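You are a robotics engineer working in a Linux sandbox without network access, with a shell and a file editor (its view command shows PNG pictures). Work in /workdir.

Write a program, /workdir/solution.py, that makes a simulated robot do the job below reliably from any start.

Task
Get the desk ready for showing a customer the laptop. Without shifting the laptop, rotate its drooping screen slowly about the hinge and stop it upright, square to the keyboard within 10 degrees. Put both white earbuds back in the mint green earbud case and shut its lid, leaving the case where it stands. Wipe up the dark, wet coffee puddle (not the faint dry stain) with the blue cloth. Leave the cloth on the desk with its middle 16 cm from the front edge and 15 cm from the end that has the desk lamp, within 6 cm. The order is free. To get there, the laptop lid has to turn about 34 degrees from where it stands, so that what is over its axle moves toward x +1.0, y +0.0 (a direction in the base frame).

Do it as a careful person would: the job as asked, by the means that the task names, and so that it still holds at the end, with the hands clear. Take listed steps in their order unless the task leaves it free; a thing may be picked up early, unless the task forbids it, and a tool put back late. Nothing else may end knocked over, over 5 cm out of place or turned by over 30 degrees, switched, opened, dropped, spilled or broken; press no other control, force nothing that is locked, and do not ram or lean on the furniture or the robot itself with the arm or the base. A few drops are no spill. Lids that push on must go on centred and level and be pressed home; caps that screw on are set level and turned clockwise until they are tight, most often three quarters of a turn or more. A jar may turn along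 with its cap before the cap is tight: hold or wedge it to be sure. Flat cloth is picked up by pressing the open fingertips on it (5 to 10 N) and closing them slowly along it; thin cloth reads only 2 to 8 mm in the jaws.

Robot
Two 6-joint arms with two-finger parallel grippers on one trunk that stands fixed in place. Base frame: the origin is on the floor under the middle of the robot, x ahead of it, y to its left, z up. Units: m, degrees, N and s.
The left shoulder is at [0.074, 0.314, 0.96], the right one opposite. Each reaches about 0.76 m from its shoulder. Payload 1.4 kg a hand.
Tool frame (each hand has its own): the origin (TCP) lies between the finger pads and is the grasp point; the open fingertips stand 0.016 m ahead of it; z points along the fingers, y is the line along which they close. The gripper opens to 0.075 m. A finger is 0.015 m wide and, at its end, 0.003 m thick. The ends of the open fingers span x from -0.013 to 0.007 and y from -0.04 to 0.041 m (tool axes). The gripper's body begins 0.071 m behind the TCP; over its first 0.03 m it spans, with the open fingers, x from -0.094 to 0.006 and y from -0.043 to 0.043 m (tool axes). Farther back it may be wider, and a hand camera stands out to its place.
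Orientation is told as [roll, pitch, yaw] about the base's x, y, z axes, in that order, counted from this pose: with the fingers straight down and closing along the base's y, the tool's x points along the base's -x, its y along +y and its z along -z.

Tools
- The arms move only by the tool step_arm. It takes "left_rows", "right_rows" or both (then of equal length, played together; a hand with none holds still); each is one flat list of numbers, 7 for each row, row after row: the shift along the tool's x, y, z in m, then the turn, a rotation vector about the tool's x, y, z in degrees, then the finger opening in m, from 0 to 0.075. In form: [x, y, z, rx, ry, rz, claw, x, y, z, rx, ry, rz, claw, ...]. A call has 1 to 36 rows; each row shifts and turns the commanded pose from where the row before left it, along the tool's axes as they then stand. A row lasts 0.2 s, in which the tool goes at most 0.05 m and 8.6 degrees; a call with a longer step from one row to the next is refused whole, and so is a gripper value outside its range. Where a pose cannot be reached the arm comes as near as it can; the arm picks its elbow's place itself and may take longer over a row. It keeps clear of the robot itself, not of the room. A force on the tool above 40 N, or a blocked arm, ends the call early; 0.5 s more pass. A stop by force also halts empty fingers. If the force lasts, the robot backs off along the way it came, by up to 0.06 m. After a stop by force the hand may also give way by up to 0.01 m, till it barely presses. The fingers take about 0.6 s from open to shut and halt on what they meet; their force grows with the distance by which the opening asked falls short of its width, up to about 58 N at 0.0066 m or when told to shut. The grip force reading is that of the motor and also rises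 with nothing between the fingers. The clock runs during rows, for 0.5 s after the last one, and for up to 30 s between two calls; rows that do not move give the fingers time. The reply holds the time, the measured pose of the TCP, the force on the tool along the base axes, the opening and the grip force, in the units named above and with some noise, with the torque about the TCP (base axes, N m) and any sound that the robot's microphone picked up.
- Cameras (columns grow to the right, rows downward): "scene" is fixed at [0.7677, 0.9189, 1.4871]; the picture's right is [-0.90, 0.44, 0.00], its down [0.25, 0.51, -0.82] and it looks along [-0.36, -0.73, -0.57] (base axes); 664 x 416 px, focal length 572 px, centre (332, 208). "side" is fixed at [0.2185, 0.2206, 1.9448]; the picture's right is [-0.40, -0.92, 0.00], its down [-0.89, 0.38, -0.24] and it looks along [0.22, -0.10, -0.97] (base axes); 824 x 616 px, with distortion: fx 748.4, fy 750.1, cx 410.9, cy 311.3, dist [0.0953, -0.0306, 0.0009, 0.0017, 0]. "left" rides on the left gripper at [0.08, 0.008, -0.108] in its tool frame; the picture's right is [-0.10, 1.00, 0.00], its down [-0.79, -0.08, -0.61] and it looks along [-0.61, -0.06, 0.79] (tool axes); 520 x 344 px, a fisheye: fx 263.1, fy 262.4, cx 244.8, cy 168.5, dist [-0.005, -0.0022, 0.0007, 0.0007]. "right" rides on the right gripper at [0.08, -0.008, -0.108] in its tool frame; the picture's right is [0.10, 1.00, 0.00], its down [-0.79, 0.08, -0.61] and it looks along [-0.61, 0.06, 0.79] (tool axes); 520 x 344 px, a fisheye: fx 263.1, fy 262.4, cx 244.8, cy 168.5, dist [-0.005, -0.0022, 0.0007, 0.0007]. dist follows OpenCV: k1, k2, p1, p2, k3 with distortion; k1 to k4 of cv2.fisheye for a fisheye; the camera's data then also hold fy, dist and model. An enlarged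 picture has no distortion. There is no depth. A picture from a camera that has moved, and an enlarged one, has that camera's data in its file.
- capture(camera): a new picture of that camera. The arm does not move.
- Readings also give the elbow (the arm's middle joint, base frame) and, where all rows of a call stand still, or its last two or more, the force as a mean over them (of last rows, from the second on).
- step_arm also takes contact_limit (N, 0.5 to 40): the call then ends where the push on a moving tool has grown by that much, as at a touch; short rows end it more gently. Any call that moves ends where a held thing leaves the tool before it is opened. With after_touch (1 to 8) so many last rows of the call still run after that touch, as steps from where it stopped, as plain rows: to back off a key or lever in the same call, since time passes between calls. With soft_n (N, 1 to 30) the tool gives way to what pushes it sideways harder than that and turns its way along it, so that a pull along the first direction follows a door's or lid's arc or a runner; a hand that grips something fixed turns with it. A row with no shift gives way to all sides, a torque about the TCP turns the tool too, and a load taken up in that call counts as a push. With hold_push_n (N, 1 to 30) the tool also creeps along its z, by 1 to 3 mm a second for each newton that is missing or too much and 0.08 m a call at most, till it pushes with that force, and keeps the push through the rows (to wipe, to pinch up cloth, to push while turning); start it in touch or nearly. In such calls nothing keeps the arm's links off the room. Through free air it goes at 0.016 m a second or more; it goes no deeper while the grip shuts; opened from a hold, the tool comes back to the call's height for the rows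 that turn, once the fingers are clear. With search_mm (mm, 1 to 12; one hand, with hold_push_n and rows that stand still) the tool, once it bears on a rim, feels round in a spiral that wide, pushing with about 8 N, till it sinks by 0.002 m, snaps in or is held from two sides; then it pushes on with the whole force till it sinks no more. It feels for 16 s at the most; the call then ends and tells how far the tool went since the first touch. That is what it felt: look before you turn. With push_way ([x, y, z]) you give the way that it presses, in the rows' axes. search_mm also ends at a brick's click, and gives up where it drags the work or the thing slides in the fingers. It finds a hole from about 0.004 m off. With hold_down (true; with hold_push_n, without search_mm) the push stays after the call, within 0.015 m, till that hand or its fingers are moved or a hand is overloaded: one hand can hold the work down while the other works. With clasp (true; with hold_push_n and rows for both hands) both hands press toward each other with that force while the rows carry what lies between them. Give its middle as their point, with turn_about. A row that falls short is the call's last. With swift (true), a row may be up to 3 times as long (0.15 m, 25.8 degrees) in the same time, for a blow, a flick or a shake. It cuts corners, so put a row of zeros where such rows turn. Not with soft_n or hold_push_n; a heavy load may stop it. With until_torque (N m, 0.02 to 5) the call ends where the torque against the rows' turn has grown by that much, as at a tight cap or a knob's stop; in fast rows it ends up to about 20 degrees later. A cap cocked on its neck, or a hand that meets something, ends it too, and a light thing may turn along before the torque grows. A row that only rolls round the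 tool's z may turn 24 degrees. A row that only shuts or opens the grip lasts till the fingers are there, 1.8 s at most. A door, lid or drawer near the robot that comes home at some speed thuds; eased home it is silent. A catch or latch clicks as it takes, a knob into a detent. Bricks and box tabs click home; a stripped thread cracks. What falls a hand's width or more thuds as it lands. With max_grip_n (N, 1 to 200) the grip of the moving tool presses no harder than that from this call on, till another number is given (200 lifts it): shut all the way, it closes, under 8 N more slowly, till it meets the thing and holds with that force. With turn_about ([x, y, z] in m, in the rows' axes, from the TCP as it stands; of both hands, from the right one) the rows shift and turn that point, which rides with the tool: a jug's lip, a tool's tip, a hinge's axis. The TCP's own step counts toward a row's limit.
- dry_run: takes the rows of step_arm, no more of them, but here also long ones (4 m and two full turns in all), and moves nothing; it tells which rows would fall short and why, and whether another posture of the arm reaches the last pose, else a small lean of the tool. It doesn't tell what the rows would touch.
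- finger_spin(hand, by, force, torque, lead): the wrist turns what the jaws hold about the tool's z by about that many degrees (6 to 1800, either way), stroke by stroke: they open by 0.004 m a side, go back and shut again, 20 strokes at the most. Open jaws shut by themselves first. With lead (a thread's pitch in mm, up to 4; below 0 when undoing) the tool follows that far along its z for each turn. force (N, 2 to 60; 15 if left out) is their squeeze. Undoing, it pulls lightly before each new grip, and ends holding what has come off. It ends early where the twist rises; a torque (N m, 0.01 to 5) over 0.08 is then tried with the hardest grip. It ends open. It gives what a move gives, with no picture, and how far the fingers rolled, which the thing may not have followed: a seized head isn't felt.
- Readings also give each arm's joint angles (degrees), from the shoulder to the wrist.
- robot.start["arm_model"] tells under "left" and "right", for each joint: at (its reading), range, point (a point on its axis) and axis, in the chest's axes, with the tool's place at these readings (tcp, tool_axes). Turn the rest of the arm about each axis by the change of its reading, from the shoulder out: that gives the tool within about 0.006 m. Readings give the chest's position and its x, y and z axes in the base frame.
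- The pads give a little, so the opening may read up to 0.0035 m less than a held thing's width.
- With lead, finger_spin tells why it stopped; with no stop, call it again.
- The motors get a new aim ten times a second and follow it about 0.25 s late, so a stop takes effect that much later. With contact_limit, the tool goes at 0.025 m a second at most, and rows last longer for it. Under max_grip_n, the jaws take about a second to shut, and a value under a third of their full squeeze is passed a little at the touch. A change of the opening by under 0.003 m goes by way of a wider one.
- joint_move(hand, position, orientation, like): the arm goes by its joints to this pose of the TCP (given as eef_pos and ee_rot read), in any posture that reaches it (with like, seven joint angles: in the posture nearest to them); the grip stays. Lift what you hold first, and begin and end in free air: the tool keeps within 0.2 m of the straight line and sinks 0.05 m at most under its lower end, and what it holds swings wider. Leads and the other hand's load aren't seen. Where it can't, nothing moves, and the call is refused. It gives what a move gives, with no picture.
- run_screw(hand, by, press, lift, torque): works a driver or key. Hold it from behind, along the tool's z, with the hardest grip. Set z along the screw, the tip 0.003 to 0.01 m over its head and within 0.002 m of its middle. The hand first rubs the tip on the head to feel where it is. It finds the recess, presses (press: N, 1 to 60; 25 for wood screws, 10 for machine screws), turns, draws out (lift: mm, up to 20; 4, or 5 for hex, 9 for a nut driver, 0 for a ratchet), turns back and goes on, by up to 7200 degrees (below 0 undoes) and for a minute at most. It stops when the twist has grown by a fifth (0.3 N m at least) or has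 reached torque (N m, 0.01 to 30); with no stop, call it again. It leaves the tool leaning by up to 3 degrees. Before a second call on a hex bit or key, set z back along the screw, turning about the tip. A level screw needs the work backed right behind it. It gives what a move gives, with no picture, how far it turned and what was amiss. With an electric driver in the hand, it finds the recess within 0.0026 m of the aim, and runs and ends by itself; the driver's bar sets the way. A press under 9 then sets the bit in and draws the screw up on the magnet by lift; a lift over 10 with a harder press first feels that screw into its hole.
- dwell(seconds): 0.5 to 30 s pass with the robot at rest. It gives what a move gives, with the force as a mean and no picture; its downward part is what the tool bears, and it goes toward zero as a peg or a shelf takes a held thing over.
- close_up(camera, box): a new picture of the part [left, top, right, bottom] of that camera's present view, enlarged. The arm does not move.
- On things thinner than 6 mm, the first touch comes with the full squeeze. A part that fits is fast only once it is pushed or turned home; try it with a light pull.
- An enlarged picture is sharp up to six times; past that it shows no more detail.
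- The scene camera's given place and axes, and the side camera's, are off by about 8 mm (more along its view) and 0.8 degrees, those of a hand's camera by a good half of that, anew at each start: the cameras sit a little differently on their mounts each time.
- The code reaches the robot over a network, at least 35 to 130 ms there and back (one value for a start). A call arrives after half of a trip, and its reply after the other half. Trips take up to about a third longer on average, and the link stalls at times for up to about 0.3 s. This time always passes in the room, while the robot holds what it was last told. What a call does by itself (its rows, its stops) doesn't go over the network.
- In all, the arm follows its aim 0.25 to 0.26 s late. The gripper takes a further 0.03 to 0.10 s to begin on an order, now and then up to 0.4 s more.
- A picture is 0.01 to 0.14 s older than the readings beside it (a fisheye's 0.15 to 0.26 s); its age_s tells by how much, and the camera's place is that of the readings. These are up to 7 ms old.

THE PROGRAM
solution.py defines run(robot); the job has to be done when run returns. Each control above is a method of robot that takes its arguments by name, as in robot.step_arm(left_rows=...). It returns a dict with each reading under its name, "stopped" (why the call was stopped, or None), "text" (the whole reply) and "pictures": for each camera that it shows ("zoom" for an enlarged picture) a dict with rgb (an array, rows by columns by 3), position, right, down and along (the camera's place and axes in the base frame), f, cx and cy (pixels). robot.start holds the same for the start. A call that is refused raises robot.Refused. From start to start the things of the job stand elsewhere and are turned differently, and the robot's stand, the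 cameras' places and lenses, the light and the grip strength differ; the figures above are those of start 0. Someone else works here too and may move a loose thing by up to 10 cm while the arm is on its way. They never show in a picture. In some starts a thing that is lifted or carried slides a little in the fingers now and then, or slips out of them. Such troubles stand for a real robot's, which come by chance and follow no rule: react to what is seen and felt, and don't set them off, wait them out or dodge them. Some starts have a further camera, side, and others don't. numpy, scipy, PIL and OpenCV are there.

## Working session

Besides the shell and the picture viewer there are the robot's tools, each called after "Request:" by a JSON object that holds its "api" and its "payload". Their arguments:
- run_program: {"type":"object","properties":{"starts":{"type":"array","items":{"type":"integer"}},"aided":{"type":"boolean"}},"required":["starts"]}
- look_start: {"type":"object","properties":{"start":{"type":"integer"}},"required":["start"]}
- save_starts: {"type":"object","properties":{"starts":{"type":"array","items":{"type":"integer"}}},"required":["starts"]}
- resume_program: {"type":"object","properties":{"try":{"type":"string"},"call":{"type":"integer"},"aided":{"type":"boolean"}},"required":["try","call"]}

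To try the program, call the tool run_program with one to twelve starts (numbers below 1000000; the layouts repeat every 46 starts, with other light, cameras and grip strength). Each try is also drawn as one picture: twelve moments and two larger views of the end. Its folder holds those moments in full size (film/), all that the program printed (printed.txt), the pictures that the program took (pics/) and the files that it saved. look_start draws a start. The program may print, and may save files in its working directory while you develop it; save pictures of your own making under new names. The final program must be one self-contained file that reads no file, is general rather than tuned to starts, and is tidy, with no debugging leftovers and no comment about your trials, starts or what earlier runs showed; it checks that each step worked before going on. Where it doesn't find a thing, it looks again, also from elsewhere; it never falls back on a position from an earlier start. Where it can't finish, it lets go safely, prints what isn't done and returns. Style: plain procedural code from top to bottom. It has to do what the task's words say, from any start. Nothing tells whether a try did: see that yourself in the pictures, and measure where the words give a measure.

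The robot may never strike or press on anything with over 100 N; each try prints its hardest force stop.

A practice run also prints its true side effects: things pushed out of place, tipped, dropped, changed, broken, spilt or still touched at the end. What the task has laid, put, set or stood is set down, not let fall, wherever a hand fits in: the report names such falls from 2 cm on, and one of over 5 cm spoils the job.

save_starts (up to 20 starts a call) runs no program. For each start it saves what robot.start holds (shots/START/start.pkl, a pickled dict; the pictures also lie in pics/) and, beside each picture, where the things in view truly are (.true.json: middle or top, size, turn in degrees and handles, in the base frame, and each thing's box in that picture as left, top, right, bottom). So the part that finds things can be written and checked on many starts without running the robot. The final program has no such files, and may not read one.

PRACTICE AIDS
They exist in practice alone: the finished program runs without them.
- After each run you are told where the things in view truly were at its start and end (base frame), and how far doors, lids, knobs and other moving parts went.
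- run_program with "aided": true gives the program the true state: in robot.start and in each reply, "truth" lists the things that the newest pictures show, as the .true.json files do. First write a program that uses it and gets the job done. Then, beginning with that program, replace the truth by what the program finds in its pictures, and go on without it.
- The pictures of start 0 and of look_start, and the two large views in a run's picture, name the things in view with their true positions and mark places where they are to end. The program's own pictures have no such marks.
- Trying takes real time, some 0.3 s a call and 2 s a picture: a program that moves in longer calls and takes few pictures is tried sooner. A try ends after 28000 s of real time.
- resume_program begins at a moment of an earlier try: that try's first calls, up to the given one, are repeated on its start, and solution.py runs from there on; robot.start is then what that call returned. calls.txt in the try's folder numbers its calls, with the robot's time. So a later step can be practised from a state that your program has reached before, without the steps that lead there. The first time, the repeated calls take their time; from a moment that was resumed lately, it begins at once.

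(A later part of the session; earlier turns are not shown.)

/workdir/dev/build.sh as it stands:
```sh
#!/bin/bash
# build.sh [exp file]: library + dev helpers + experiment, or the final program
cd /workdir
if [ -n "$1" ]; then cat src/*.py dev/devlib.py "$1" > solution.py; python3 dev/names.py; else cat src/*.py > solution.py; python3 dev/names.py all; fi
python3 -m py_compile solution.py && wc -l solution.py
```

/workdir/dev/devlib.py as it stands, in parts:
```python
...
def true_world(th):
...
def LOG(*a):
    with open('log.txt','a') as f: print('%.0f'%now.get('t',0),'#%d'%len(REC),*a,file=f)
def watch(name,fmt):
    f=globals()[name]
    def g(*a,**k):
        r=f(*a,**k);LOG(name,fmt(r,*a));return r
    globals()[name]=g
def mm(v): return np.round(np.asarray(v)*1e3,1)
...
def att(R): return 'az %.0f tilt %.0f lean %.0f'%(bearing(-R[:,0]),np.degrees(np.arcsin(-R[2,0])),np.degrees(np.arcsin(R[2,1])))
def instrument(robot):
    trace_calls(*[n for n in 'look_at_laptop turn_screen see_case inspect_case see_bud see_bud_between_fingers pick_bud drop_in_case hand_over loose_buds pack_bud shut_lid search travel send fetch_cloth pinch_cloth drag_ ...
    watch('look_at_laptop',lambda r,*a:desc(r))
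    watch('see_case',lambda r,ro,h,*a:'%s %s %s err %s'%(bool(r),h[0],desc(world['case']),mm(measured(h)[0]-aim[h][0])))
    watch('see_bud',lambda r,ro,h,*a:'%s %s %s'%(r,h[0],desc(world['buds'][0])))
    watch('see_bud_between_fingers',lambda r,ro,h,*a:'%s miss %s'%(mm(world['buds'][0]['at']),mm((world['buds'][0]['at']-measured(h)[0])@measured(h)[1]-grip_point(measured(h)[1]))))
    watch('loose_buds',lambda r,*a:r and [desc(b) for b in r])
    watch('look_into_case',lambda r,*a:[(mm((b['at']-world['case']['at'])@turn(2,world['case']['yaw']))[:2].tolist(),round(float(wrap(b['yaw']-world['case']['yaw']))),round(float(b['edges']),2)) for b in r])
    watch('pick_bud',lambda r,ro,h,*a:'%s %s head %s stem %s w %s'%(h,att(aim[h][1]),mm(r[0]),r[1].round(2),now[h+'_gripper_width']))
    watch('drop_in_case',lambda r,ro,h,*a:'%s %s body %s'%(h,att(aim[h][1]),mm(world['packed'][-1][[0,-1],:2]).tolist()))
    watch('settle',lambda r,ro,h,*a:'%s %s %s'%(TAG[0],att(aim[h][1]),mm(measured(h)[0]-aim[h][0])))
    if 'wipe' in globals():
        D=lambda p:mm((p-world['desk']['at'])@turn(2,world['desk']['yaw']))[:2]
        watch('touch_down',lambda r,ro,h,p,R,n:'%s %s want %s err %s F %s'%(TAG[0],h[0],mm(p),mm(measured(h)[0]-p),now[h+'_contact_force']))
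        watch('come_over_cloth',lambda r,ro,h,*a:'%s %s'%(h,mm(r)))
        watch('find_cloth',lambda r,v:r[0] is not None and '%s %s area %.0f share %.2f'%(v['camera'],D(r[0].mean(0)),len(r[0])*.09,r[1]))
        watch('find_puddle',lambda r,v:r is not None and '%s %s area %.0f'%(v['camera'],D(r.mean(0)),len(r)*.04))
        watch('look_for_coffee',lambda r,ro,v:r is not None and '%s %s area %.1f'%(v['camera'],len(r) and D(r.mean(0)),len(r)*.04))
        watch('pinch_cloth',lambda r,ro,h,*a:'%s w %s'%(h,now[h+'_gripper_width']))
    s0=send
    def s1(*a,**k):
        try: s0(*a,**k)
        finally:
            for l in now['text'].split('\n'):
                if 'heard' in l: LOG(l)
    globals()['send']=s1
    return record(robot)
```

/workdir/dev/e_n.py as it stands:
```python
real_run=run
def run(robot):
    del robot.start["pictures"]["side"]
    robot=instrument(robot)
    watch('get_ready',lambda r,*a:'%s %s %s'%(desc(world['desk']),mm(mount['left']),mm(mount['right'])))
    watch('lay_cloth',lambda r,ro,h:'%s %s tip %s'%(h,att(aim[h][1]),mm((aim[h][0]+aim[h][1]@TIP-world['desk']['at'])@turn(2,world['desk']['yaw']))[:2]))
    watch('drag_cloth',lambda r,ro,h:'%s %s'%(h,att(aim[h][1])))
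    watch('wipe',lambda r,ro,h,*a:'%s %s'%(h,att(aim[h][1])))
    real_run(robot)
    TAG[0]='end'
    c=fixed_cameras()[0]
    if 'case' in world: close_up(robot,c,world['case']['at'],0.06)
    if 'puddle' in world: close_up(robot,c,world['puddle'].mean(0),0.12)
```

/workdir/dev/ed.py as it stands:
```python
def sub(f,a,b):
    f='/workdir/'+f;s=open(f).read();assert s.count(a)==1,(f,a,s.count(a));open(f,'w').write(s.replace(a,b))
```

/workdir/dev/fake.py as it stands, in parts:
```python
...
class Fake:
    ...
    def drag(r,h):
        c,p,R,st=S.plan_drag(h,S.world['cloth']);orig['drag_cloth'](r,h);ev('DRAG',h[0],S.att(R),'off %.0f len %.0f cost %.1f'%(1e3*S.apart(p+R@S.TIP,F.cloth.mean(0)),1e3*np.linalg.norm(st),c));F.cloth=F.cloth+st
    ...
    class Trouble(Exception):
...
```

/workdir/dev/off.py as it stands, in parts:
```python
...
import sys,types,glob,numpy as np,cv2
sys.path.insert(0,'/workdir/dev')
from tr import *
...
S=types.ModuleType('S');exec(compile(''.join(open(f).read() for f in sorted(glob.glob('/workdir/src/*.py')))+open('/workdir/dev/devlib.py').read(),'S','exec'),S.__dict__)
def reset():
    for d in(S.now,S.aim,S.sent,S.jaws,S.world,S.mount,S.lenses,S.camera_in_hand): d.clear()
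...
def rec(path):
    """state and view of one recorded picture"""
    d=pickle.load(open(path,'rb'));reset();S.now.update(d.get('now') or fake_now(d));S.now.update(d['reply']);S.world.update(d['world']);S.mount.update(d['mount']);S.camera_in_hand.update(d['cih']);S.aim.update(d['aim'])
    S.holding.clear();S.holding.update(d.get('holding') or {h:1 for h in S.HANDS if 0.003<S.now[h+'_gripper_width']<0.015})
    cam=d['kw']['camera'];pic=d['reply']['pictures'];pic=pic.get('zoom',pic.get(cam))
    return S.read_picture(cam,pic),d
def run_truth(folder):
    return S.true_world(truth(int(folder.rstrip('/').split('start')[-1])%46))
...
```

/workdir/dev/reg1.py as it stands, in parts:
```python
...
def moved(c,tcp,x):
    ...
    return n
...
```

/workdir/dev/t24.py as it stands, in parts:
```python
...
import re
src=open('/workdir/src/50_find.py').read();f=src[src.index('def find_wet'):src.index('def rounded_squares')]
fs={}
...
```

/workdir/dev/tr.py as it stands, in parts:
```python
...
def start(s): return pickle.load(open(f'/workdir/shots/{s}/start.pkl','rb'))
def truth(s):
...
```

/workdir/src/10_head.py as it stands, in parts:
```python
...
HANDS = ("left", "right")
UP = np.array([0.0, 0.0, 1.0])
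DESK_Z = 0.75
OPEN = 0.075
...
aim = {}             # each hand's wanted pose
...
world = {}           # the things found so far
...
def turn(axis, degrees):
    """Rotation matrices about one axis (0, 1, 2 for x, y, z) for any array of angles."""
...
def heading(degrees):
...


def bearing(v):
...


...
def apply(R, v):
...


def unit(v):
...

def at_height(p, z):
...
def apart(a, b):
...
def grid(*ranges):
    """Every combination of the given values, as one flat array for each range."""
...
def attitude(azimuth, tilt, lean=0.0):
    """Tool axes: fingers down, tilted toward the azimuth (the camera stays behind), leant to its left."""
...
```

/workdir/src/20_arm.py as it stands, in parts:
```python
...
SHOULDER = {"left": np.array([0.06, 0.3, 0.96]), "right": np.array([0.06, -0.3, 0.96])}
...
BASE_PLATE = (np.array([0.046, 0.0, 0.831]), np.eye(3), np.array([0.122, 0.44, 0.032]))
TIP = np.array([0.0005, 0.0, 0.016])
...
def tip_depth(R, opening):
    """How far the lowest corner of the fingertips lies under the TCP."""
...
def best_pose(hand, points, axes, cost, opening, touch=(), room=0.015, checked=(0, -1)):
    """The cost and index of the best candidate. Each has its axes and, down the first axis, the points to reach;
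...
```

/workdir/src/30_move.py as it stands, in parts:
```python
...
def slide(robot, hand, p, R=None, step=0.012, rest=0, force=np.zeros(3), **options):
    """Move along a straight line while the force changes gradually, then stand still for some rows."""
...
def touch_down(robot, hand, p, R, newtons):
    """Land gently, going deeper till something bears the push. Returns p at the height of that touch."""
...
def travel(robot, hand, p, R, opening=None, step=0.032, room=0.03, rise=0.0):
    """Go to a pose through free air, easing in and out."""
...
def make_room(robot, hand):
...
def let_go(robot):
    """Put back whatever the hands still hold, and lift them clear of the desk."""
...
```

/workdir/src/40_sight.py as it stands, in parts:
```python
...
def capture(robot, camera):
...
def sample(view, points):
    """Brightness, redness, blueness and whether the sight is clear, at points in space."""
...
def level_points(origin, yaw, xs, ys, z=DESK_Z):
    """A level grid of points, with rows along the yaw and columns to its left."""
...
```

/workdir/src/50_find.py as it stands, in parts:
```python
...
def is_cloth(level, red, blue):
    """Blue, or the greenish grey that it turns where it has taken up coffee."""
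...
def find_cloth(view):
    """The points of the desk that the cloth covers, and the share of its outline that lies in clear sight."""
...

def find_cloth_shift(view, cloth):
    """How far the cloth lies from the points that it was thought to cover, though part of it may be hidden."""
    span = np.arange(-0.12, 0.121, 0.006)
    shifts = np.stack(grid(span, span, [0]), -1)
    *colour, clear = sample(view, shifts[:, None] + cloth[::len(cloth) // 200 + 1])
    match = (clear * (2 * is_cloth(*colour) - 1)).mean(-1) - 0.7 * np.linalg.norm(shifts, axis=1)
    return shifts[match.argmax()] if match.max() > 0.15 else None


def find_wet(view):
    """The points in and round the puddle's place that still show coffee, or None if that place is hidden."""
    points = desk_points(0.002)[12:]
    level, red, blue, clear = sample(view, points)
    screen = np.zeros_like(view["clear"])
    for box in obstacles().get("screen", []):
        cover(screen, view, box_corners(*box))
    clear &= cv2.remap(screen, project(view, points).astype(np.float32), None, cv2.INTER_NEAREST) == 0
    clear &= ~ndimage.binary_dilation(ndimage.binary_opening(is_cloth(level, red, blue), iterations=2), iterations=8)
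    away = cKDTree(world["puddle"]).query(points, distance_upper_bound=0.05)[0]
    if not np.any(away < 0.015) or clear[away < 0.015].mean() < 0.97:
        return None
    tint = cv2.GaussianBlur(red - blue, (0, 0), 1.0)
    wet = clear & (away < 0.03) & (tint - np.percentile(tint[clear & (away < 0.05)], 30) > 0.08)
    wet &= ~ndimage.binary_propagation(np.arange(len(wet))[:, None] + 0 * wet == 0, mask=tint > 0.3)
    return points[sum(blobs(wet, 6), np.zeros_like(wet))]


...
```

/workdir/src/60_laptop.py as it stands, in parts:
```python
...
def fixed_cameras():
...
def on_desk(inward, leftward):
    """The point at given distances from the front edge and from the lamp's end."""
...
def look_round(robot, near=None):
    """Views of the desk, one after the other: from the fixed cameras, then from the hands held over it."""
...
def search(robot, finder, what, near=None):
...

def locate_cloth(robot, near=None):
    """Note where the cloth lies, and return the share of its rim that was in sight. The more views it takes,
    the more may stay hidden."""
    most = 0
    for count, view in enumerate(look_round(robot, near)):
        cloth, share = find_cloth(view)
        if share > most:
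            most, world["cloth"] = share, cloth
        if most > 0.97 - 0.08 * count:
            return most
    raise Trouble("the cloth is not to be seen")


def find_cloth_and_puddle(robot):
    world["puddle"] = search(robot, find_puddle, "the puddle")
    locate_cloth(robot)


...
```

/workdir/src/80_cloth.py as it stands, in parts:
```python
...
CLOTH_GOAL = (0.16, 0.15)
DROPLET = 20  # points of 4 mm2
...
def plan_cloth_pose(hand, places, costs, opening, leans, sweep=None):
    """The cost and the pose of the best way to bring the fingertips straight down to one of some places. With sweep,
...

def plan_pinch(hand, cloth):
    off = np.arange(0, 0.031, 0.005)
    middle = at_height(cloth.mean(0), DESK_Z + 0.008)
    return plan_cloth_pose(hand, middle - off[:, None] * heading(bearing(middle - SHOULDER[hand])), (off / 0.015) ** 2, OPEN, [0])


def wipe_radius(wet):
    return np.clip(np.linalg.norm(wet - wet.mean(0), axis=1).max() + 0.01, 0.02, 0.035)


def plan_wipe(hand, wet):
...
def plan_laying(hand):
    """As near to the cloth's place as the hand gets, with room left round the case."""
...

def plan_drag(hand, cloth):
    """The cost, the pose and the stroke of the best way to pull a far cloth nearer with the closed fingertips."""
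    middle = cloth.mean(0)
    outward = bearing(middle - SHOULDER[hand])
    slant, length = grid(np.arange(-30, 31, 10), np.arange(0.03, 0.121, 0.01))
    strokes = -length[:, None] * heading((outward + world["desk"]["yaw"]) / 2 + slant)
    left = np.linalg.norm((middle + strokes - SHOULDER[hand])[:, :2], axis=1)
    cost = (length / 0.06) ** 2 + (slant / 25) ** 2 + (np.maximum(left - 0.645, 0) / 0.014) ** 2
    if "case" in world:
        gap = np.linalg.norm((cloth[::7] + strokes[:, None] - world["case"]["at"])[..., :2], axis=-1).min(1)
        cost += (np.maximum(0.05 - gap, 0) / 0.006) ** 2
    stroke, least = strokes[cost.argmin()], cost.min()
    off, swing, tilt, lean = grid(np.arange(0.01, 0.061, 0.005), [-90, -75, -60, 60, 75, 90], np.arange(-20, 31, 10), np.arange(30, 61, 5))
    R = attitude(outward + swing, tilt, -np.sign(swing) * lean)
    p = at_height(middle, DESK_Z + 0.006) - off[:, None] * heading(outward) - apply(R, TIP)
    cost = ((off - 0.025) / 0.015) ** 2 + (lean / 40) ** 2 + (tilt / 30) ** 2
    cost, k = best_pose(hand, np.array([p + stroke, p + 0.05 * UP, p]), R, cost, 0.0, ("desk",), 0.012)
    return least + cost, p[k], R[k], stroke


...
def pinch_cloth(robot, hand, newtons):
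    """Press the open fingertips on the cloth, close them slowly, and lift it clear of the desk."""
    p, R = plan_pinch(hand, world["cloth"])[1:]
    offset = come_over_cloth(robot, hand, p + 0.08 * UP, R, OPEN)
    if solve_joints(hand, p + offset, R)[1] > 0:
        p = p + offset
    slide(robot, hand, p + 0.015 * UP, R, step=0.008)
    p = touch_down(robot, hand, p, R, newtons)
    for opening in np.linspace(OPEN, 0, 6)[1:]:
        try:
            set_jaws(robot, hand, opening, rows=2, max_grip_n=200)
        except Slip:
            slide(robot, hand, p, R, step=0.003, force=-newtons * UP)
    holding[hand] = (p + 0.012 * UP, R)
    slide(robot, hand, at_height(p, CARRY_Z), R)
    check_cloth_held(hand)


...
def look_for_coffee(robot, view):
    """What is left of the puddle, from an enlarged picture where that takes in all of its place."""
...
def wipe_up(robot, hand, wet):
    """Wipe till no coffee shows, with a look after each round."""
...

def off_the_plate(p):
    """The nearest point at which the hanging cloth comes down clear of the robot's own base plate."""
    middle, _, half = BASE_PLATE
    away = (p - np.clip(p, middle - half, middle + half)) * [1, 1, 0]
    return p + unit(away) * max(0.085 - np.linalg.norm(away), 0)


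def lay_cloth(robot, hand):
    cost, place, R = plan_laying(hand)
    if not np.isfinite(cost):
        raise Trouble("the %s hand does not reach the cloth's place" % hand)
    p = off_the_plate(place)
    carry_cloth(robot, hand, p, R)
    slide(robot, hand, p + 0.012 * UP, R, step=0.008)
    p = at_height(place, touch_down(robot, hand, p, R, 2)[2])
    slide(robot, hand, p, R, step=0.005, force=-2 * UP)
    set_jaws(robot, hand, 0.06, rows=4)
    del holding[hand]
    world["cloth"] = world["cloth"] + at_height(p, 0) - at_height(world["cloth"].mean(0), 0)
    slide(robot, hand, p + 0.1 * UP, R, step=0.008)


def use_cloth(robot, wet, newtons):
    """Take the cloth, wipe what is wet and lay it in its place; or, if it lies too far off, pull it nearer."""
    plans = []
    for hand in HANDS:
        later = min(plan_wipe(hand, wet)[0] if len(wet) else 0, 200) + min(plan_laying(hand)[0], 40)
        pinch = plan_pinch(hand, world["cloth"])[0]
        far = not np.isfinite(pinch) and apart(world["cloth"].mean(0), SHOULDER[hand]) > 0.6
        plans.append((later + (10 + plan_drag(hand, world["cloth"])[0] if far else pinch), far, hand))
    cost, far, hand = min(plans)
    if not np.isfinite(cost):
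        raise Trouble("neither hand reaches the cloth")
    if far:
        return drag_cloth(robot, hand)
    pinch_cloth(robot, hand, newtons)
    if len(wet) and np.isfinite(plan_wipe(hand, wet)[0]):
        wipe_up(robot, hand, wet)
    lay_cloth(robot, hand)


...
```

View /workdir/view/a.png

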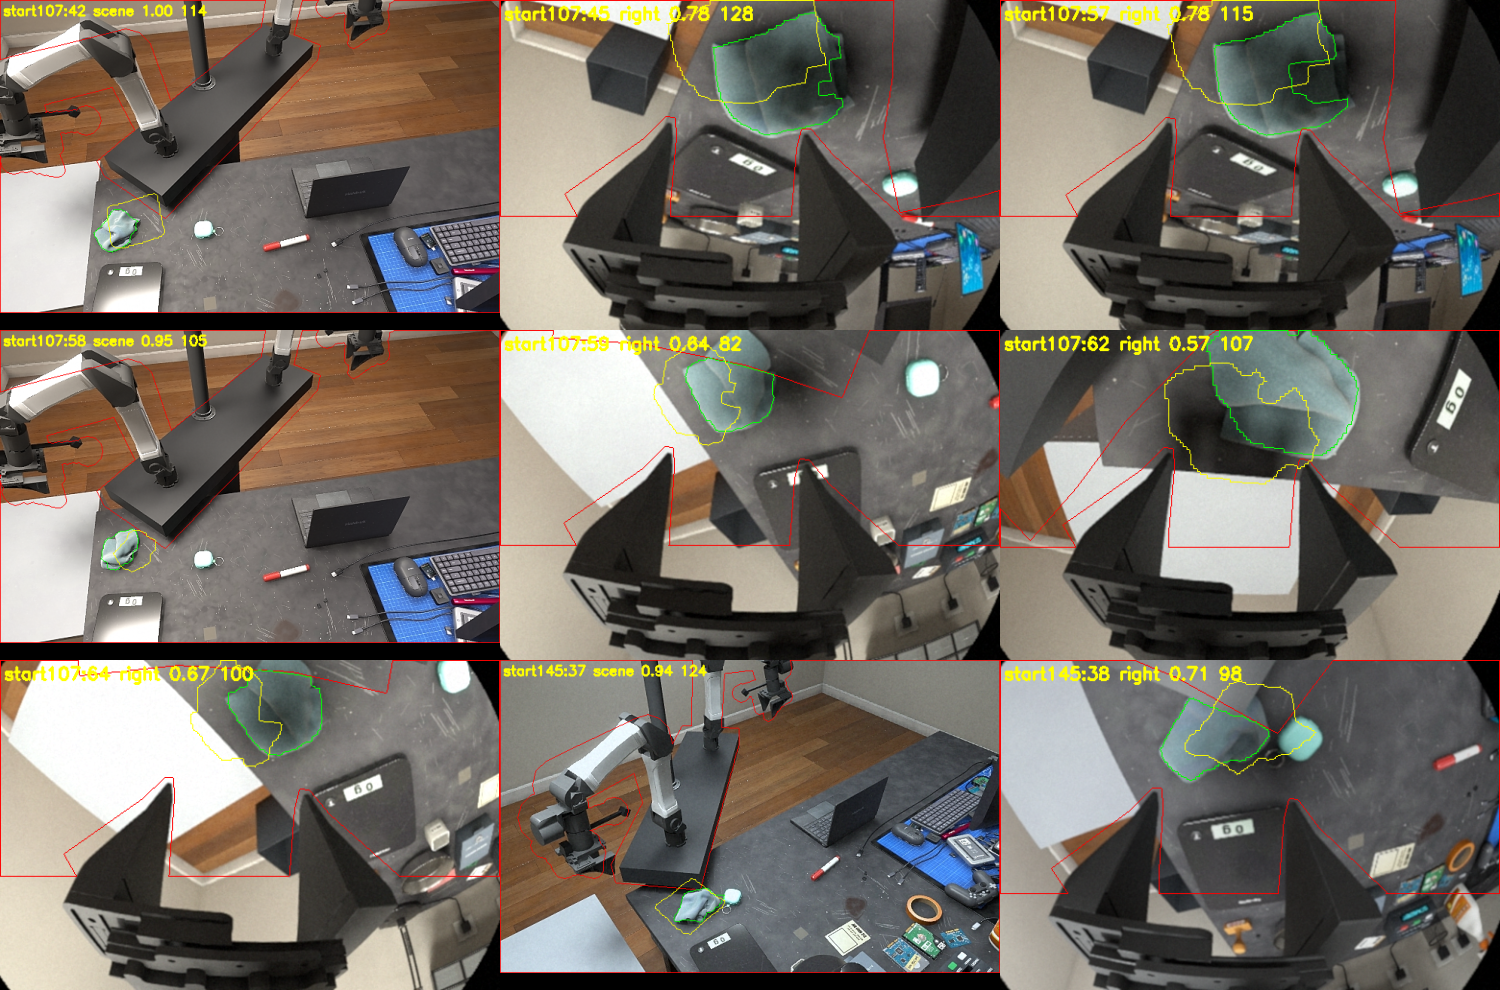

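```bash
cd /workdir && cd dev && cat > t26.py <<'E'
from off import *
import re,time
def shift2(view, cloth):
    span = np.arange(-0.12, 0.121, 0.006)
    shifts = np.stack(S.grid(span, span, np.arange(-0.03, 0.031, 0.01)), -1)
    around = cloth.mean(0) + np.stack(S.grid(span[::2], span[::2], [0]), -1)
    away = S.cKDTree(cloth).query(around)[0]
    points, sign = around[away < 0.03], np.where(away[away < 0.03] < 0.003, 1, -1)
    *colour, clear = S.sample(view, shifts[:, None] + points)
    match = (clear * S.is_cloth(*colour) * sign - 0.5*clear*sign).sum(-1)/(sign>0).sum() - 0.35 * np.linalg.norm(shifts*[1,1,2], axis=1)
    return shifts[match.argmax()], match.max()
ims=[]
for d in sorted(glob.glob('/workdir/runs/02[4-7]_*')):
    L=open(d+'/log.txt').read().split('\n')
    n=0
    for i,l in enumerate(L):
        if 'come_over_cloth' in l or 'no longer where' in l and 'cloth' in l:
            n+=1
            if n>2: break
            k=int(re.search(r'#(\d+)',l).group(1));v,r=rec(d+'/rec%03d.pkl'%k)
            c=S.world['cloth'];tw=run_truth(d)['desk'];tc=tw['at']+S.turn(2,tw['yaw'])@[.38,.335,0]
            out=S.turn(2,S.bearing(c.mean(0)-S.SHOULDER[v['camera']]))
            t=time.time();o2,m=shift2(v,c);t=time.time()-t;o1=S.find_cloth_shift(v,c)
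            e=re.search(r'want \[(.*?)\] err \[(.*?)\]',L[i+1]);z=e and float(e.group(1).split()[2])+float(e.group(2).split()[2])-1000*(S.tip_depth(S.aim[v['camera']][1],0.075 if 'pinch' in L[i+1] else 0)+.75)
            print(d[-9:],k,r['tag'][:5],v['camera'][0],'area %.0f'%(len(c)*.09),'true',S.mm((tc-c.mean(0))@out)[:2] if n==1 else '','old',o1 is not None and S.mm(o1@out)[:2].round(),'new',S.mm(o2@out).round(),'%.2f'%m,'touch',z and round(z),S.att(S.aim[v['camera']][1]))
print(t)
E
python3 t26.py
```

```text
4_start48 33 drag_ r area 246 true [-3.8 16. ] old [-5. 21.] new [  1.  19. -10.] 0.60 touch 2 az -69 tilt 0 lean 35
4_start48 37 pinch r area 247 true  old [ 4. 11.] new [ 23.  10. -10.] 0.62 touch 5 az 22 tilt 42 lean 0
4_start53 32 pinch r area 234 true [4.2 5. ] old [24. -8.] new [24. -8.  0.] 0.69 touch 7 az -27 tilt 24 lean 0
4_start53 40 pinch r area 122 true  old [ 19. -10.] new [ 24.  -7. -10.] 0.70 touch 5 az -28 tilt 24 lean -0
4_start63 30 pinch r area 237 true [-0.9 19.4] old [ 4. 18.] new [ 24.  25. -10.] 0.70 touch 4 az 13 tilt 42 lean -0
4_start75 30 pinch r area 233 true [5.6 0.3] old [7. 4.] new [13.  3.  0.] 0.72 touch 4 az 45 tilt 42 lean -0
6_start61 33 pinch r area 238 true [ 3.  -1.8] old [-41.   9.] new [ -5.  18. -30.] 0.54 touch None az -32 tilt 24 lean 0
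6_start61 37 pinch r area 234 true  old [-35.  -1.] new [ -5.  18. -30.] 0.53 touch -7 az -32 tilt 24 lean 0
6_start73 34 drag_ r area 240 true [2.3 1.4] old [-8. 10.] new [  8.   3. -10.] 0.65 touch 0 az -65 tilt 10 lean 49
6_start73 38 pinch r area 241 true  old [-8. -3.] new [  8.   3. -10.] 0.69 touch 1 az 25 tilt 42 lean -0
6_start88 31 pinch r area 239 true [1.7 3.7] old [0. 0.] new [ 22.  -0. -20.] 0.66 touch 4 az -33 tilt 24 lean -0
6_start99 33 pinch r area 238 true [ 2.7 11.6] old [22. -2.] new [22. -2.  0.] 0.66 touch 7 az -27 tilt 24 lean -0
6_start99 41 pinch r area 41 true  old [-13.  -1.] new [148.  42.   0.] 0.85 touch 5 az -127 tilt 12 lean 0
_start107 37 pinch r area 235 true [12.1 -6.2] old [-33.   8.] new [-10.  15. -20.] 0.57 touch -8 az -32 tilt 24 lean -0
_start107 45 pinch r area 114 true  old [-15.  55.] new [-16.  37.  10.] 0.74 touch None az -27 tilt 24 lean -0
_start145 32 pinch r area 242 true [-24.2  10.4] old [-5. -3.] new [  8.  -3. -10.] 0.61 touch 7 az -27 tilt 24 lean 0
7_start46 32 drag_ r area 247 true [0.1 9.3] old [ 4. 11.] new [ 10.   9. -10.] 0.55 touch 9 az -69 tilt -0 lean 45
7_start46 36 pinch r area 244 true  old [ 7. 17.] new [ 7. 17.  0.] 0.63 touch 6 az 22 tilt 42 lean 0
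7_start49 29 drag_ r area 246 true [7.6 6.6] old [ 7. 23.] new [ 11.  16. -10.] 0.53 touch 1 az -73 tilt 0 lean 40
7_start49 33 pinch r area 246 true  old [ 2. 25.] new [ 32.   2. -20.] 0.63 touch 1 az -12 tilt 42 lean 0
7_start51 35 drag_ r area 178 true [43.3 14.4] old [18. 20.] new [ 40.   7. -20.] 0.65 touch -12 az -74 tilt 0 lean 30
7_start51 41 drag_ r area 178 true  old [26. 24.] new [ 30.  16. -10.] 0.67 touch -12 az -74 tilt 0 lean 30
7_start64 31 drag_ r area 233 true [-8.8 -7.9] old [-11.  -8.] new [  5.  -3. -10.] 0.58 touch 0 az 100 tilt 10 lean -54
7_start64 35 pinch r area 234 true  old [-27.   0.] new [ -3.  -5. -10.] 0.62 touch 2 az 12 tilt 42 lean 0
7_start71 32 drag_ l area 285 true [-14.5 -30.1] old [-20. -47.] new [  1. -19. -30.] 0.51 touch None az 68 tilt 0 lean -40
7_start71 38 drag_ l area 283 true  old [-22. -41.] new [  0. -32. -30.] 0.48 touch None az -112 tilt 0 lean 40
7_start89 32 drag_ r area 248 true [-14.2   5.3] old [-9. 10.] new [-7. 16.  0.] 0.52 touch 7 az 111 tilt -0 lean -50
7_start89 36 pinch r area 247 true  old [-13.  -1.] new [  2.   6. -10.] 0.56 touch 4 az 37 tilt 42 lean -0
0.3942530155181885
```

```bash
cd /workdir && cp -r src /workdir/dev/src_027 && cat > /tmp/ed1.py <<'E'
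import sys;sys.path.insert(0,'/workdir/dev')
from ed import sub
import re
s=open('/workdir/src/50_find.py').read()
a=s.index('def find_cloth_shift');b=s.index('def find_wet')
s=s[:a]+'''def find_cloth_shift(view, cloth):
    """How far the cloth lies from the points that it was thought to cover, though part of it may be hidden.
    Its size in the picture tells how high the camera is."""
    span = np.arange(-0.12, 0.121, 0.006)
    shifts = np.stack(grid(span, span, np.arange(-0.03, 0.021, 0.01)), -1)
    around = cloth.mean(0) + np.stack(grid(span[::2], span[::2], [0]), -1)
    away = cKDTree(cloth).query(around)[0]
    inside = away[away < 0.03] < 0.003
    *colour, clear = sample(view, shifts[:, None] + around[away < 0.03])
    agreement = clear * (is_cloth(*colour) - 0.5) * (2 * inside - 1)
    match = agreement.sum(-1) / inside.sum() - 0.5 * np.linalg.norm(shifts * [1, 1, 1.4], axis=1)
    best = match.argmax()
    return shifts[best] * [1, 1, 0] if agreement[best, inside].mean() > 0.08 else None


'''+s[b:]
open('/workdir/src/50_find.py','w').write(s)

s=open('/workdir/src/60_laptop.py').read()
a=s.index('def locate_cloth');b=s.index('def find_cloth_and_puddle')
s=s[:a]+'''def locate_cloth(robot, near=None):
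    """Note where the cloth lies, and return how far that is to be trusted: the more of its rim was in sight the
    better, and a fixed camera more than a hand's. The more views it takes, the less has to do."""
    most = 0
    for further, view in enumerate(look_round(robot, near), 1 - len(fixed_cameras())):
        cloth, share = find_cloth(view)
        trust = share * (0.75 if view["camera"] in HANDS else 1)
        if trust > most:
            most, world["cloth"] = trust, cloth
        if most > (0.97 if further < 0 else 0.72 - 0.05 * further):
            return most
    raise Trouble("the cloth is not to be seen")


'''+s[b:]
open('/workdir/src/60_laptop.py','w').write(s)

s=open('/workdir/src/80_cloth.py').read()
a=s.index('def plan_pinch');b=s.index('def wipe_radius')
s=s[:a]+'''def plan_pinch(hand):
    off = np.arange(0, 0.031, 0.005)
    middle = at_height(world["cloth"].mean(0), DESK_Z + 0.008)
    return plan_cloth_pose(hand, middle - off[:, None] * heading(bearing(middle - SHOULDER[hand])), (off / 0.015) ** 2, OPEN, [0])


'''+s[b:]
a=s.index('def plan_drag');b=s.index('    for opening in np.linspace(OPEN, 0, 6)')
s=s[:a]+'''def best_stroke(strokes, cost):
    """The cost and the way of the best among some shifts of the cloth, which must not sweep the case along."""
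    if "case" in world:
        gap = np.linalg.norm((world["cloth"][::7] + strokes[:, None] - world["case"]["at"])[..., :2], axis=-1).min(1)
        cost = cost + (np.maximum(0.045 - gap, 0) / 0.006) ** 2
    return cost.min(), strokes[cost.argmin()]


def stroke_nearer(hand):
    """The shift that brings a far cloth within a hand's reach."""
    way = (world["cloth"].mean(0) - SHOULDER[hand]) * [1, 1, 0]
    slant, length = grid(np.arange(-30, 31, 10), np.arange(0.03, 0.121, 0.01))
    strokes = -length[:, None] * heading((bearing(way) + world["desk"]["yaw"]) / 2 + slant)
    beyond = np.maximum(np.linalg.norm(way + strokes, axis=1) - 0.645, 0)
    return best_stroke(strokes, (length / 0.06) ** 2 + (slant / 25) ** 2 + (beyond / 0.014) ** 2)


def stroke_home():
    """The shift that brings the cloth to its place, as far as the robot's own base plate allows."""
    span = np.arange(-0.036, 0.037, 0.006)
    off = np.stack(grid(span, span, [0]), -1)
    places = on_desk(*CLOTH_GOAL) + off
    crowding = np.maximum(0.05 - np.linalg.norm(from_the_plate(places), axis=1), 0)
    cost = (np.linalg.norm(off, axis=1) / 0.015) ** 2 + (crowding / 0.012) ** 2
    return best_stroke((places - world["cloth"].mean(0)) * [1, 1, 0], cost)[1]


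def plan_drag(hand, stroke, effort=0):
    """The cost and the pose of the best way to draw the cloth along under the closed fingertips.
    With more effort they stay farther from its rim."""
    middle = at_height(world["cloth"].mean(0), DESK_Z + 0.006)
    outward = bearing(middle - SHOULDER[hand])
    off, swing, tilt, lean = grid(np.arange(-0.04, 0.061, 0.005), np.arange(-90, 91, 15), np.arange(-20, 31, 10), np.arange(0, 61, 5))
    R = attitude(outward + swing, tilt, -np.sign(swing) * lean)
    p = middle - off[:, None] * heading(outward) - apply(R, TIP)
    cost = ((off + 0.3 * stroke @ heading(outward) + 0.015 * effort) / 0.015) ** 2 + (lean / 40) ** 2 + (tilt / 30) ** 2
    cost, k = best_pose(hand, np.array([p + stroke, p + 0.06 * UP, p]), R, cost, 0.0, ("desk",), 0.02)
    return cost, p[k], R[k]


def come_over_cloth(robot, hand, plan, opening):
    """Hover over the cloth as a plan has it, and follow it if it has been moved. Returns the pose to come down to."""
    make_room(robot, hand)
    for _ in range(3):
        cost, p, R = plan()
        if not np.isfinite(cost):
            break
        travel(robot, hand, p + 0.06 * UP, R, opening, room=0.045)
        offset = find_cloth_shift(capture(robot, hand), world["cloth"])
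        if offset is None:
            break
        world["cloth"] = world["cloth"] + 0.6 * offset
        if np.linalg.norm(offset) < 0.045:
            cost, there, axes = plan()
            same = np.isfinite(cost) and np.abs(axes - R).max() < 0.3
            return (there, axes) if same else (p, R)
    raise Trouble("the cloth is no longer where it was")


def drag_cloth(robot, hand, stroke, effort):
    p, R = come_over_cloth(robot, hand, lambda: plan_drag(hand, stroke, effort), 0.0)
    slide(robot, hand, p + 0.025 * UP, R, step=0.008)
    p = touch_down(robot, hand, p, R, 4 + effort)
    slide(robot, hand, p + stroke, R, step=0.006, rest=2, force=3 * unit(stroke) - (4 + effort) * UP)
    slide(robot, hand, p + stroke + 0.06 * UP, R, step=0.008)


def pinch_cloth(robot, hand, newtons):
    """Press the open fingertips on the cloth, close them slowly, and lift it clear of the desk."""
    p, R = come_over_cloth(robot, hand, lambda: plan_pinch(hand), OPEN)
    slide(robot, hand, p + 0.015 * UP, R, step=0.008)
    p = touch_down(robot, hand, p, R, newtons)
'''+s[b:]
a=s.index('def off_the_plate');b=s.index('def lay_cloth')
s=s[:a]+'''def from_the_plate(points):
    """The level way to some points from the robot's own base plate."""
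    middle, _, half = BASE_PLATE
    return (points - np.clip(points, middle - half, middle + half)) * [1, 1, 0]


def off_the_plate(p):
    """The nearest point at which the hanging cloth comes down clear of the plate."""
    away = from_the_plate(p)
    return p + unit(away) * max(0.085 - np.linalg.norm(away), 0)


'''+s[b:]
a=s.index('def use_cloth')
s=s[:a]+'''def use_cloth(robot, wet, effort):
    """Take the cloth, wipe what is wet and lay it in its place. If it lies too far off, pull it nearer instead;
    if it only has a short way left to go, slide it there."""
    middle, plans = world["cloth"].mean(0), []
    for hand in HANDS:
        later = min(plan_wipe(hand, wet)[0] if len(wet) else 0, 200) + min(plan_laying(hand)[0], 40)
        plans.append((later + plan_pinch(hand)[0], hand, None))
        if not np.isfinite(plans[-1][0]) and apart(middle, SHOULDER[hand]) > 0.6:
            cost, stroke = stroke_nearer(hand)
            plans.append((later + 10 + cost + plan_drag(hand, stroke)[0], hand, stroke))
        if not len(wet) and apart(middle, on_desk(*CLOTH_GOAL)) < 0.1:
            plans += [(plan_drag(hand, share * stroke_home())[0] - 20 * share, hand, share * stroke_home()) for share in (1, 0.6)]
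    cost, hand, stroke = min(plans, key=lambda plan: plan[0])
    if not np.isfinite(cost):
        raise Trouble("neither hand reaches the cloth")
    if stroke is not None:
        return drag_cloth(robot, hand, stroke, effort)
    pinch_cloth(robot, hand, 7 + effort)
    if len(wet) and np.isfinite(plan_wipe(hand, wet)[0]):
        wipe_up(robot, hand, wet)
    lay_cloth(robot, hand)


def clean_desk(robot):
    find_cloth_and_puddle(robot)
    wet, reason, effort = world["puddle"], None, 0
    for tries in range(8):
        before = world["cloth"].mean(0)
        try:
            use_cloth(robot, wet, effort)
        except Trouble as trouble:
            reason = trouble
            let_go(robot)
        doubt = 1 - locate_cloth(robot, world["cloth"].mean(0))
        effort = min(effort + 1, 3) if apart(world["cloth"].mean(0), before) < 0.015 else 0
        wet = search(robot, lambda view: look_for_coffee(robot, view), "the puddle's place", world["puddle"].mean(0))
        wet = wet if len(wet) > DROPLET else wet[:0]
        off = apart(world["cloth"].mean(0), on_desk(*CLOTH_GOAL))
        if not len(wet) and (np.linalg.norm(stroke_home()) < 0.025 + 0.05 * doubt or off < min(0.03 + 0.005 * tries, 0.055)):
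            return
    raise Trouble("%.0f cm2 of coffee show and the cloth lies %.0f cm off its place (%s)" % (0.04 * len(wet), 100 * off, reason))
'''
open('/workdir/src/80_cloth.py','w').write(s)
E
python3 /tmp/ed1.py && cat dev/fake.py
```

```text
# kinematic stand-in: exact motion, vision replaced by truth. usage: fake.py [-v] layouts...
from off import *
import copy,time
class Fake:
    class Refused(Exception): pass
    def __init__(s,n):
        s.n=n;s.start=start(n);s.th=truth(n);s.W=S.true_world(s.th);s.t=0;s.pose={};s.w={h:0.075 for h in S.HANDS};s.held={};s.worst=(1,'');s.slack=(99,'');s.ev=[]
        D=s.W['desk'];s.desk=lambda x,y,z=0:D['at']+S.turn(2,D['yaw'])@[x,y,z]
        g=np.arange(-0.075,0.075,0.003);s.cloth=S.level_points(s.desk(.38,.335),D['yaw']+10,g,g,0.758).reshape(-1,3)
        P=S.level_points(s.desk(.105,.53),D['yaw'],np.arange(-.05,.05,.002),np.arange(-.05,.05,.002)).reshape(-1,3)
        s.puddle=P[np.linalg.norm(P-P.mean(0),axis=1)<0.045];s.wet=2
    def step_arm(s,left_rows=None,right_rows=None,**k):
        h='left' if left_rows else 'right';rows=np.array(left_rows or right_rows).reshape(-1,7);p,R=s.pose[h];P=[];Rs=[]
        assert len(rows)<=36
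        for r in rows:
            assert np.linalg.norm(r[:3])<=0.05 and np.linalg.norm(r[3:6])<=8.6 and 0<=r[6]<=0.075,r
            p=p+R@r[:3];R=R@S.Rotation.from_rotvec(r[3:6],degrees=True).as_matrix();P.append(p);Rs.append(R)
        s.pose[h]=(p,R);s.t+=0.2*len(rows)+0.6;s.w[h]=max(rows[-1,6],s.held.get(h,0))
        out=dict(t=s.t,stopped=None,text='');pa,Ra=S.aim[h]
        out[h+'_eef_pos']=pa;out[h+'_ee_rot']=S.Rotation.from_matrix(Ra@S.attitude(0,0)).as_euler('xyz',degrees=True);out[h+'_gripper_width']=s.w[h]
        return out
def run(n,verbose):
    reset();S.holding.clear();S.pressing.clear();F=Fake(n);W=F.W
    S.begin(F);S.note_cameras(F.start['pictures'])
    for h in S.HANDS: F.pose[h]=S.measured(h)
    orig=dict(S.__dict__)
    def ev(*a): F.ev.append(' '.join(str(x) for x in a))
    def follow(robot,hand,points,axes,force=np.zeros(3),**k):
        P,R=np.array(points),np.array(axes);sl=S.solve_joints(hand,P,R)[1].min();tag=sys._getframe(1).f_code.co_name
        f=sys._getframe(1)
        while f.f_code.co_name in('slide','shift','travel','touch_down','g'): f=f.f_back
        tag+='/'+f.f_code.co_name
        if sl<F.slack[0]: F.slack=(sl,tag)
        saved=dict(S.world);S.world.update({k:W[k] for k in('laptop','case','buds')})
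        touch={'turn_screen':('screen',),'pick_bud':('desk',0,1),'drop_in_case':('tub',),'shut_lid':('tub','lid')}.get(f.f_code.co_name,('desk',)) if not tag.startswith('travel') else ()
        g=S.clearance(hand,P,R,F.w[hand],touch,S.other_arm(hand)).min()
        S.world.clear();S.world.update(saved)
        if g<F.worst[0]:
            saved=dict(S.world);S.world.update({k:W[k] for k in('laptop','case','buds')});ob=S.obstacles();ob.update(other=S.other_arm(hand),plate=[S.BASE_PLATE],shoulder=[(S.SHOULDER[hand]-0.01*S.UP,np.eye(3),np.full(3,.045))])
            fi,bo=S.hand_balls(F.w[hand]);li=S.arm_shape(hand,S.solve_joints(hand,P,R)[0])[2]
            who=min((S.gap_to_boxes(pts,rad,b).min(),str(k),nm) for k,b in ob.items() for nm,pts,rad in(('fing',S.placed(fi,P,R),fi[:,3]),('body',S.placed(bo,P,R),bo[:,3]+.004),('link',li,.045)) if not(nm=='fing' and k in touch))
            S.world.clear();S.world.update(saved);F.worst=(g,tag+' %s %s-%s'%(hand[0],*who[1:]))
        orig['follow'](robot,hand,points,axes,force,**k)
    S.follow=follow
    def plan_way(hand,p,R,opening,room,rise):
        w=orig['plan_way'](hand,p,R,opening,room,rise);_,P,A,way=S.trace(hand,w,14);gap=S.clearance(hand,P,A,opening,further=S.other_arm(hand))
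        lack=np.minimum(room,np.minimum(gap[0]+.15*way,gap[-1]+.15*(way[-1]-way))-.002)-gap
        if lack.max()>0.002: ev('LACK %.0f gaps %.0f %.0f %.0f'%(1e3*lack.max(),1e3*gap[0],1e3*gap.min(),1e3*gap[-1]),sys._getframe(2).f_code.co_name)
        return w
    S.plan_way=plan_way
    S.settle=lambda *a,**k:None
    S.capture=lambda r,c:dict(camera=c);S.close_up=lambda r,c,*a:dict(camera=c)
    S.read_picture=lambda c,p:dict(camera=c);S.find_mount=lambda *a:np.zeros(3);S.find_desk=lambda v:copy.deepcopy(W['desk'])
    S.find_laptop=lambda v:copy.deepcopy(W['laptop'])
    def turn_screen(r,a,b):
        S.world['laptop']=W['laptop'];orig['turn_screen'](r,a,b)
    S.turn_screen=turn_screen
    S.find_case=lambda *a,**k:copy.deepcopy(W['case']);S.find_mint=lambda *a:None
    S.find_buds=lambda v:[dict(b,likeness=.9,contrast=.7) for b in copy.deepcopy(W['buds'])]
    F.inside=[]
    S.range_bud=lambda v,b,pl:b['at'];S.see_bud_between_fingers=lambda *a:None
    S.trace_buds=lambda v,near,reach,in_case=False:copy.deepcopy(F.inside) if in_case else [dict(b,edges=1) for b in copy.deepcopy(W['buds']) if S.apart(b['at'],near)<reach] or [dict(at=near,yaw=0,edges=0)]
    S.find_puddle=lambda v:F.puddle;S.find_cloth=lambda v:(F.cloth.copy(),1);S.find_cloth_shift=lambda *a:np.zeros(3)
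    S.find_wet=lambda v:F.puddle if F.wet>0 else F.puddle[:0]
    def set_jaws(robot,h,opening,*a,**k):
        p,R=S.aim[h];who=sys._getframe(1).f_code.co_name
        if opening==0 and who=='pick_bud':
            i=int(np.argmin([S.apart(b['at'],p) for b in W['buds']]));b=W['buds'].pop(i);F.held[h]=0.011;F.bud=(R.T@(b['at']-p),R.T@S.heading(b['yaw']));ev('pick',h[0],S.att(R))
        elif opening==0 and who=='pinch_cloth':
            F.held[h]=0.006;ev('pinch',h[0],S.att(R),'off %.0f'%(1e3*S.apart(p+R@S.TIP,F.cloth.mean(0))))
        elif opening>0.012 and h in F.held:
            if F.held.pop(h)==0.011:
                if who!='drop_in_case': W['buds'].append(dict(at=S.at_height(p+R@F.bud[0],S.BUD_Z),yaw=S.bearing(R@F.bud[1])));ev('RELAY',h[0])
                else: F.inside.append(dict(at=p+R@F.bud[0],yaw=S.bearing(R@F.bud[1]),edges=1));ev('drop',h[0],'swing %.0f'%S.wrap(S.bearing(-R[:,0])-W['case']['yaw']),S.att(R))
            else:
                F.cloth=F.cloth+(p+R@S.TIP+0.015*S.heading(S.bearing(-R[:,0]))-F.cloth.mean(0))*[1,1,0];ev('lay',h[0],S.att(R),'off %.0f'%(1e3*S.apart(F.cloth.mean(0),F.desk(.16,.15))))
        return orig['set_jaws'](robot,h,opening,*a,**k)
    S.set_jaws=set_jaws
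    def shut_lid(r):
        orig['shut_lid'](r);h=min(S.HANDS,key=lambda h:S.apart(S.aim[h][0],W['case']['at']));W['case']['angle']=0;ev('lid',h[0],S.att(S.aim[h][1]))
    S.shut_lid=shut_lid
    def wipe(r,h,wet,turns):
        orig['wipe'](r,h,wet,turns);F.wet-=1
        if F.wet==0: ev('wipe',h[0],S.att(S.aim[h][1]),'cost %.1f'%S.plan_wipe(h,wet)[0])
    S.wipe=wipe
    def drag(r,h):
        c,p,R,st=S.plan_drag(h,S.world['cloth']);orig['drag_cloth'](r,h);ev('DRAG',h[0],S.att(R),'off %.0f len %.0f cost %.1f'%(1e3*S.apart(p+R@S.TIP,F.cloth.mean(0)),1e3*np.linalg.norm(st),c));F.cloth=F.cloth+st
    S.drag_cloth=drag
    class Trouble(Exception):
        def __init__(s,m): super().__init__(m);f=sys._getframe(1);ev('TROUBLE',m,[g.f_code.co_name for g in(f,f.f_back,f.f_back.f_back)])
    S.Trouble=Trouble
    t=time.time();S.run(F);S.__dict__.update(orig)
    flags=[e for e in F.ev if e.split()[0].isupper()]
    print(n,'t %.0f cpu %.0f gap %.0f %s slack %.1f %s'%(F.t,time.time()-t,F.worst[0]*1e3,F.worst[1],*F.slack),*(['\n   '+e for e in F.ev] if verbose else sorted(set(flags))),flush=True)
if __name__=='__main__':
    a=sys.argv[1:];v='-v' in a
    for n in [int(x) for x in a if x!='-v'] or range(46): run(n,v)
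```

```bash
cd /workdir/dev && python3 - <<'E'
from ed import sub
sub('src/80_cloth.py','''        if not len(wet) and (np.linalg.norm(stroke_home()) < 0.025 + 0.05 * doubt or off < min(0.03 + 0.005 * tries, 0.055)):
            return''','''        if not len(wet) and max(off - 0.055, np.linalg.norm(stroke_home()) - 0.025 - 0.004 * tries) < 0.06 * doubt:
            return''')
sub('dev/fake.py','''    def drag(r,h):
        c,p,R,st=S.plan_drag(h,S.world['cloth']);orig['drag_cloth'](r,h);''','''    def drag(r,h,st,e):
        c,p,R=S.plan_drag(h,st,e);orig['drag_cloth'](r,h,st,e);''')
sub('dev/fake.py','''F.cloth=F.cloth+(p+R@S.TIP+0.015*S.heading(S.bearing(-R[:,0]))-F.cloth.mean(0))*[1,1,0];ev''','''F.cloth=F.cloth[np.linalg.norm(F.cloth-F.cloth.mean(0),axis=1)<0.06];F.cloth=F.cloth+(p+R@S.TIP+ERR*S.heading(S.bearing(-R[:,0])+ANG)-F.cloth.mean(0))*[1,1,0];ev''')
sub('dev/fake.py','class Fake:','import os\nERR,ANG=float(os.environ.get("ERR",0.015)),float(os.environ.get("ANG",0))\nclass Fake:')
sub('dev/fake.py',"print(n,'t %.0f cpu","print(n,'end %.0f'%(1e3*S.apart(F.cloth.mean(0),F.desk(.16,.15))),'t %.0f cpu")
E
python3 - <<'E'
from off import *
out=[]
for n in range(46):
    reset();W=S.true_world(truth(n));S.world.update(W);D=lambda p:S.mm((p-W['desk']['at'])@S.turn(2,W['desk']['yaw']))[:2].round()
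    g=np.arange(-.06,.06,.003);c=S.level_points(S.on_desk(.16,.08),0,g,g).reshape(-1,3);S.world['cloth']=c[np.linalg.norm(c-c.mean(0),axis=1)<.06]
    t=c.mean(0)+S.stroke_home()
    if S.apart(t,S.on_desk(.16,.15))>0.002: print(n,'case',D(W['case']['at']),'target',D(t))
E
ERR=0.05 python3 fake.py -v 7 15 42 5 2>&1 | grep -v "pick\|drop\|lid"
```

```text
5 case [155. 205.] target [154. 114.]
7 case [221. 253.] target [177. 133.]
9 case [129. 247.] target [160. 144.]
12 case [152. 243.] target [154. 144.]
14 case [127. 246.] target [160. 144.]
18 case [169. 216.] target [166. 120.]
20 case [121. 239.] target [166. 144.]
33 case [111. 230.] target [166. 144.]
34 case [176. 237.] target [154. 138.]
7 end 24 t 300 cpu 6 gap 2 travel/look_at_laptop l shoulder-body slack 2.9 travel/park 
   pinch r az -26 tilt 24 lean 0 off 0 
   wipe r az -18 tilt 6 lean 0 cost 2.1 
   lay r az -81 tilt -6 lean 0 off 66 
   DRAG r az -113 tilt -20 lean 0 off 10 len 42 cost 0.5
15 end 0 t 290 cpu 5 gap 2 travel/look_at_laptop l shoulder-body slack 3.7 travel/park 
   pinch r az -33 tilt 24 lean 0 off 0 
   wipe r az -51 tilt 12 lean 0 cost 3.3 
   lay r az -66 tilt -12 lean 0 off 49 
   DRAG r az -64 tilt -20 lean 0 off 15 len 49 cost 0.4
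   pinch r az -33 tilt 24 lean 0 off 0 
   wipe r az -51 tilt 12 lean 0 cost 3.3 
   lay r az -66 tilt -12 lean 0 off 49 
   DRAG r az -64 tilt -20 lean 0 off 15 len 49 cost 0.4
   DRAG r az -73 tilt -0 lean 45 off 20 len 60 cost 1.3 
   pinch r az 3 tilt 42 lean -0 off 25 
   wipe r az 30 tilt 30 lean 0 cost 0.5 
   lay r az 29 tilt 24 lean 0 off 56 
   DRAG r az -88 tilt -0 lean 0 off 10 len 46 cost 0.0
```

```bash
cd /workdir/dev && python3 - <<'E'
from ed import sub
sub('src/80_cloth.py','''def clean_desk(robot):''','''def still_wet(robot, wet):
    """What is left of the puddle, droplets aside. While its place is hidden, that is what was last seen."""
    for view in look_round(robot, world["puddle"].mean(0)):
        left = look_for_coffee(robot, view)
        if left is not None:
            return left if len(left) > DROPLET else left[:0]
    return wet


def clean_desk(robot):''')
sub('src/80_cloth.py','''        wet = search(robot, lambda view: look_for_coffee(robot, view), "the puddle's place", world["puddle"].mean(0))
        wet = wet if len(wet) > DROPLET else wet[:0]
''','''        wet = still_wet(robot, wet)
''')
s=open('e_n.py').read().replace('''    del robot.start["pictures"]["side"]''','''    if int(robot.start["pictures"]["scene"]["rgb"].sum())%2: del robot.start["pictures"]["side"];LOG('NO SIDE')''')
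s=s.replace("lambda r,ro,h:'%s %s'%(h,att(aim[h][1])))\n    watch('wipe'","lambda r,ro,h,st,e:'%s %s %s %d'%(h,att(aim[h][1]),mm(st),e))\n    watch('wipe'")
open('e_m.py','w').write(s)
sub('dev/devlib.py',"watch('come_over_cloth',lambda r,ro,h,*a:'%s %s'%(h,mm(r)))","watch('find_cloth_shift',lambda r,v,c:r is not None and mm(r))")
E
cat e_m.py; cd /workdir && dev/build.sh dev/e_m.py && (cd dev; (ERR=0.05 ANG=0 python3 fake.py > /tmp/fake_a.txt 2>&1; ERR=0.05 ANG=180 python3 fake.py > /tmp/fake_b.txt 2>&1) &) ; sleep 1
```

```text
real_run=run
def run(robot):
    if int(robot.start["pictures"]["scene"]["rgb"].sum())%2: del robot.start["pictures"]["side"];LOG('NO SIDE')
    robot=instrument(robot)
    watch('get_ready',lambda r,*a:'%s %s %s'%(desc(world['desk']),mm(mount['left']),mm(mount['right'])))
    watch('lay_cloth',lambda r,ro,h:'%s %s tip %s'%(h,att(aim[h][1]),mm((aim[h][0]+aim[h][1]@TIP-world['desk']['at'])@turn(2,world['desk']['yaw']))[:2]))
    watch('drag_cloth',lambda r,ro,h,st,e:'%s %s %s %d'%(h,att(aim[h][1]),mm(st),e))
    watch('wipe',lambda r,ro,h,*a:'%s %s'%(h,att(aim[h][1])))
    real_run(robot)
    TAG[0]='end'
    c=fixed_cameras()[0]
    if 'case' in world: close_up(robot,c,world['case']['at'],0.06)
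    if 'puddle' in world: close_up(robot,c,world['puddle'].mean(0),0.12)
undefined: []
1873 solution.py
```

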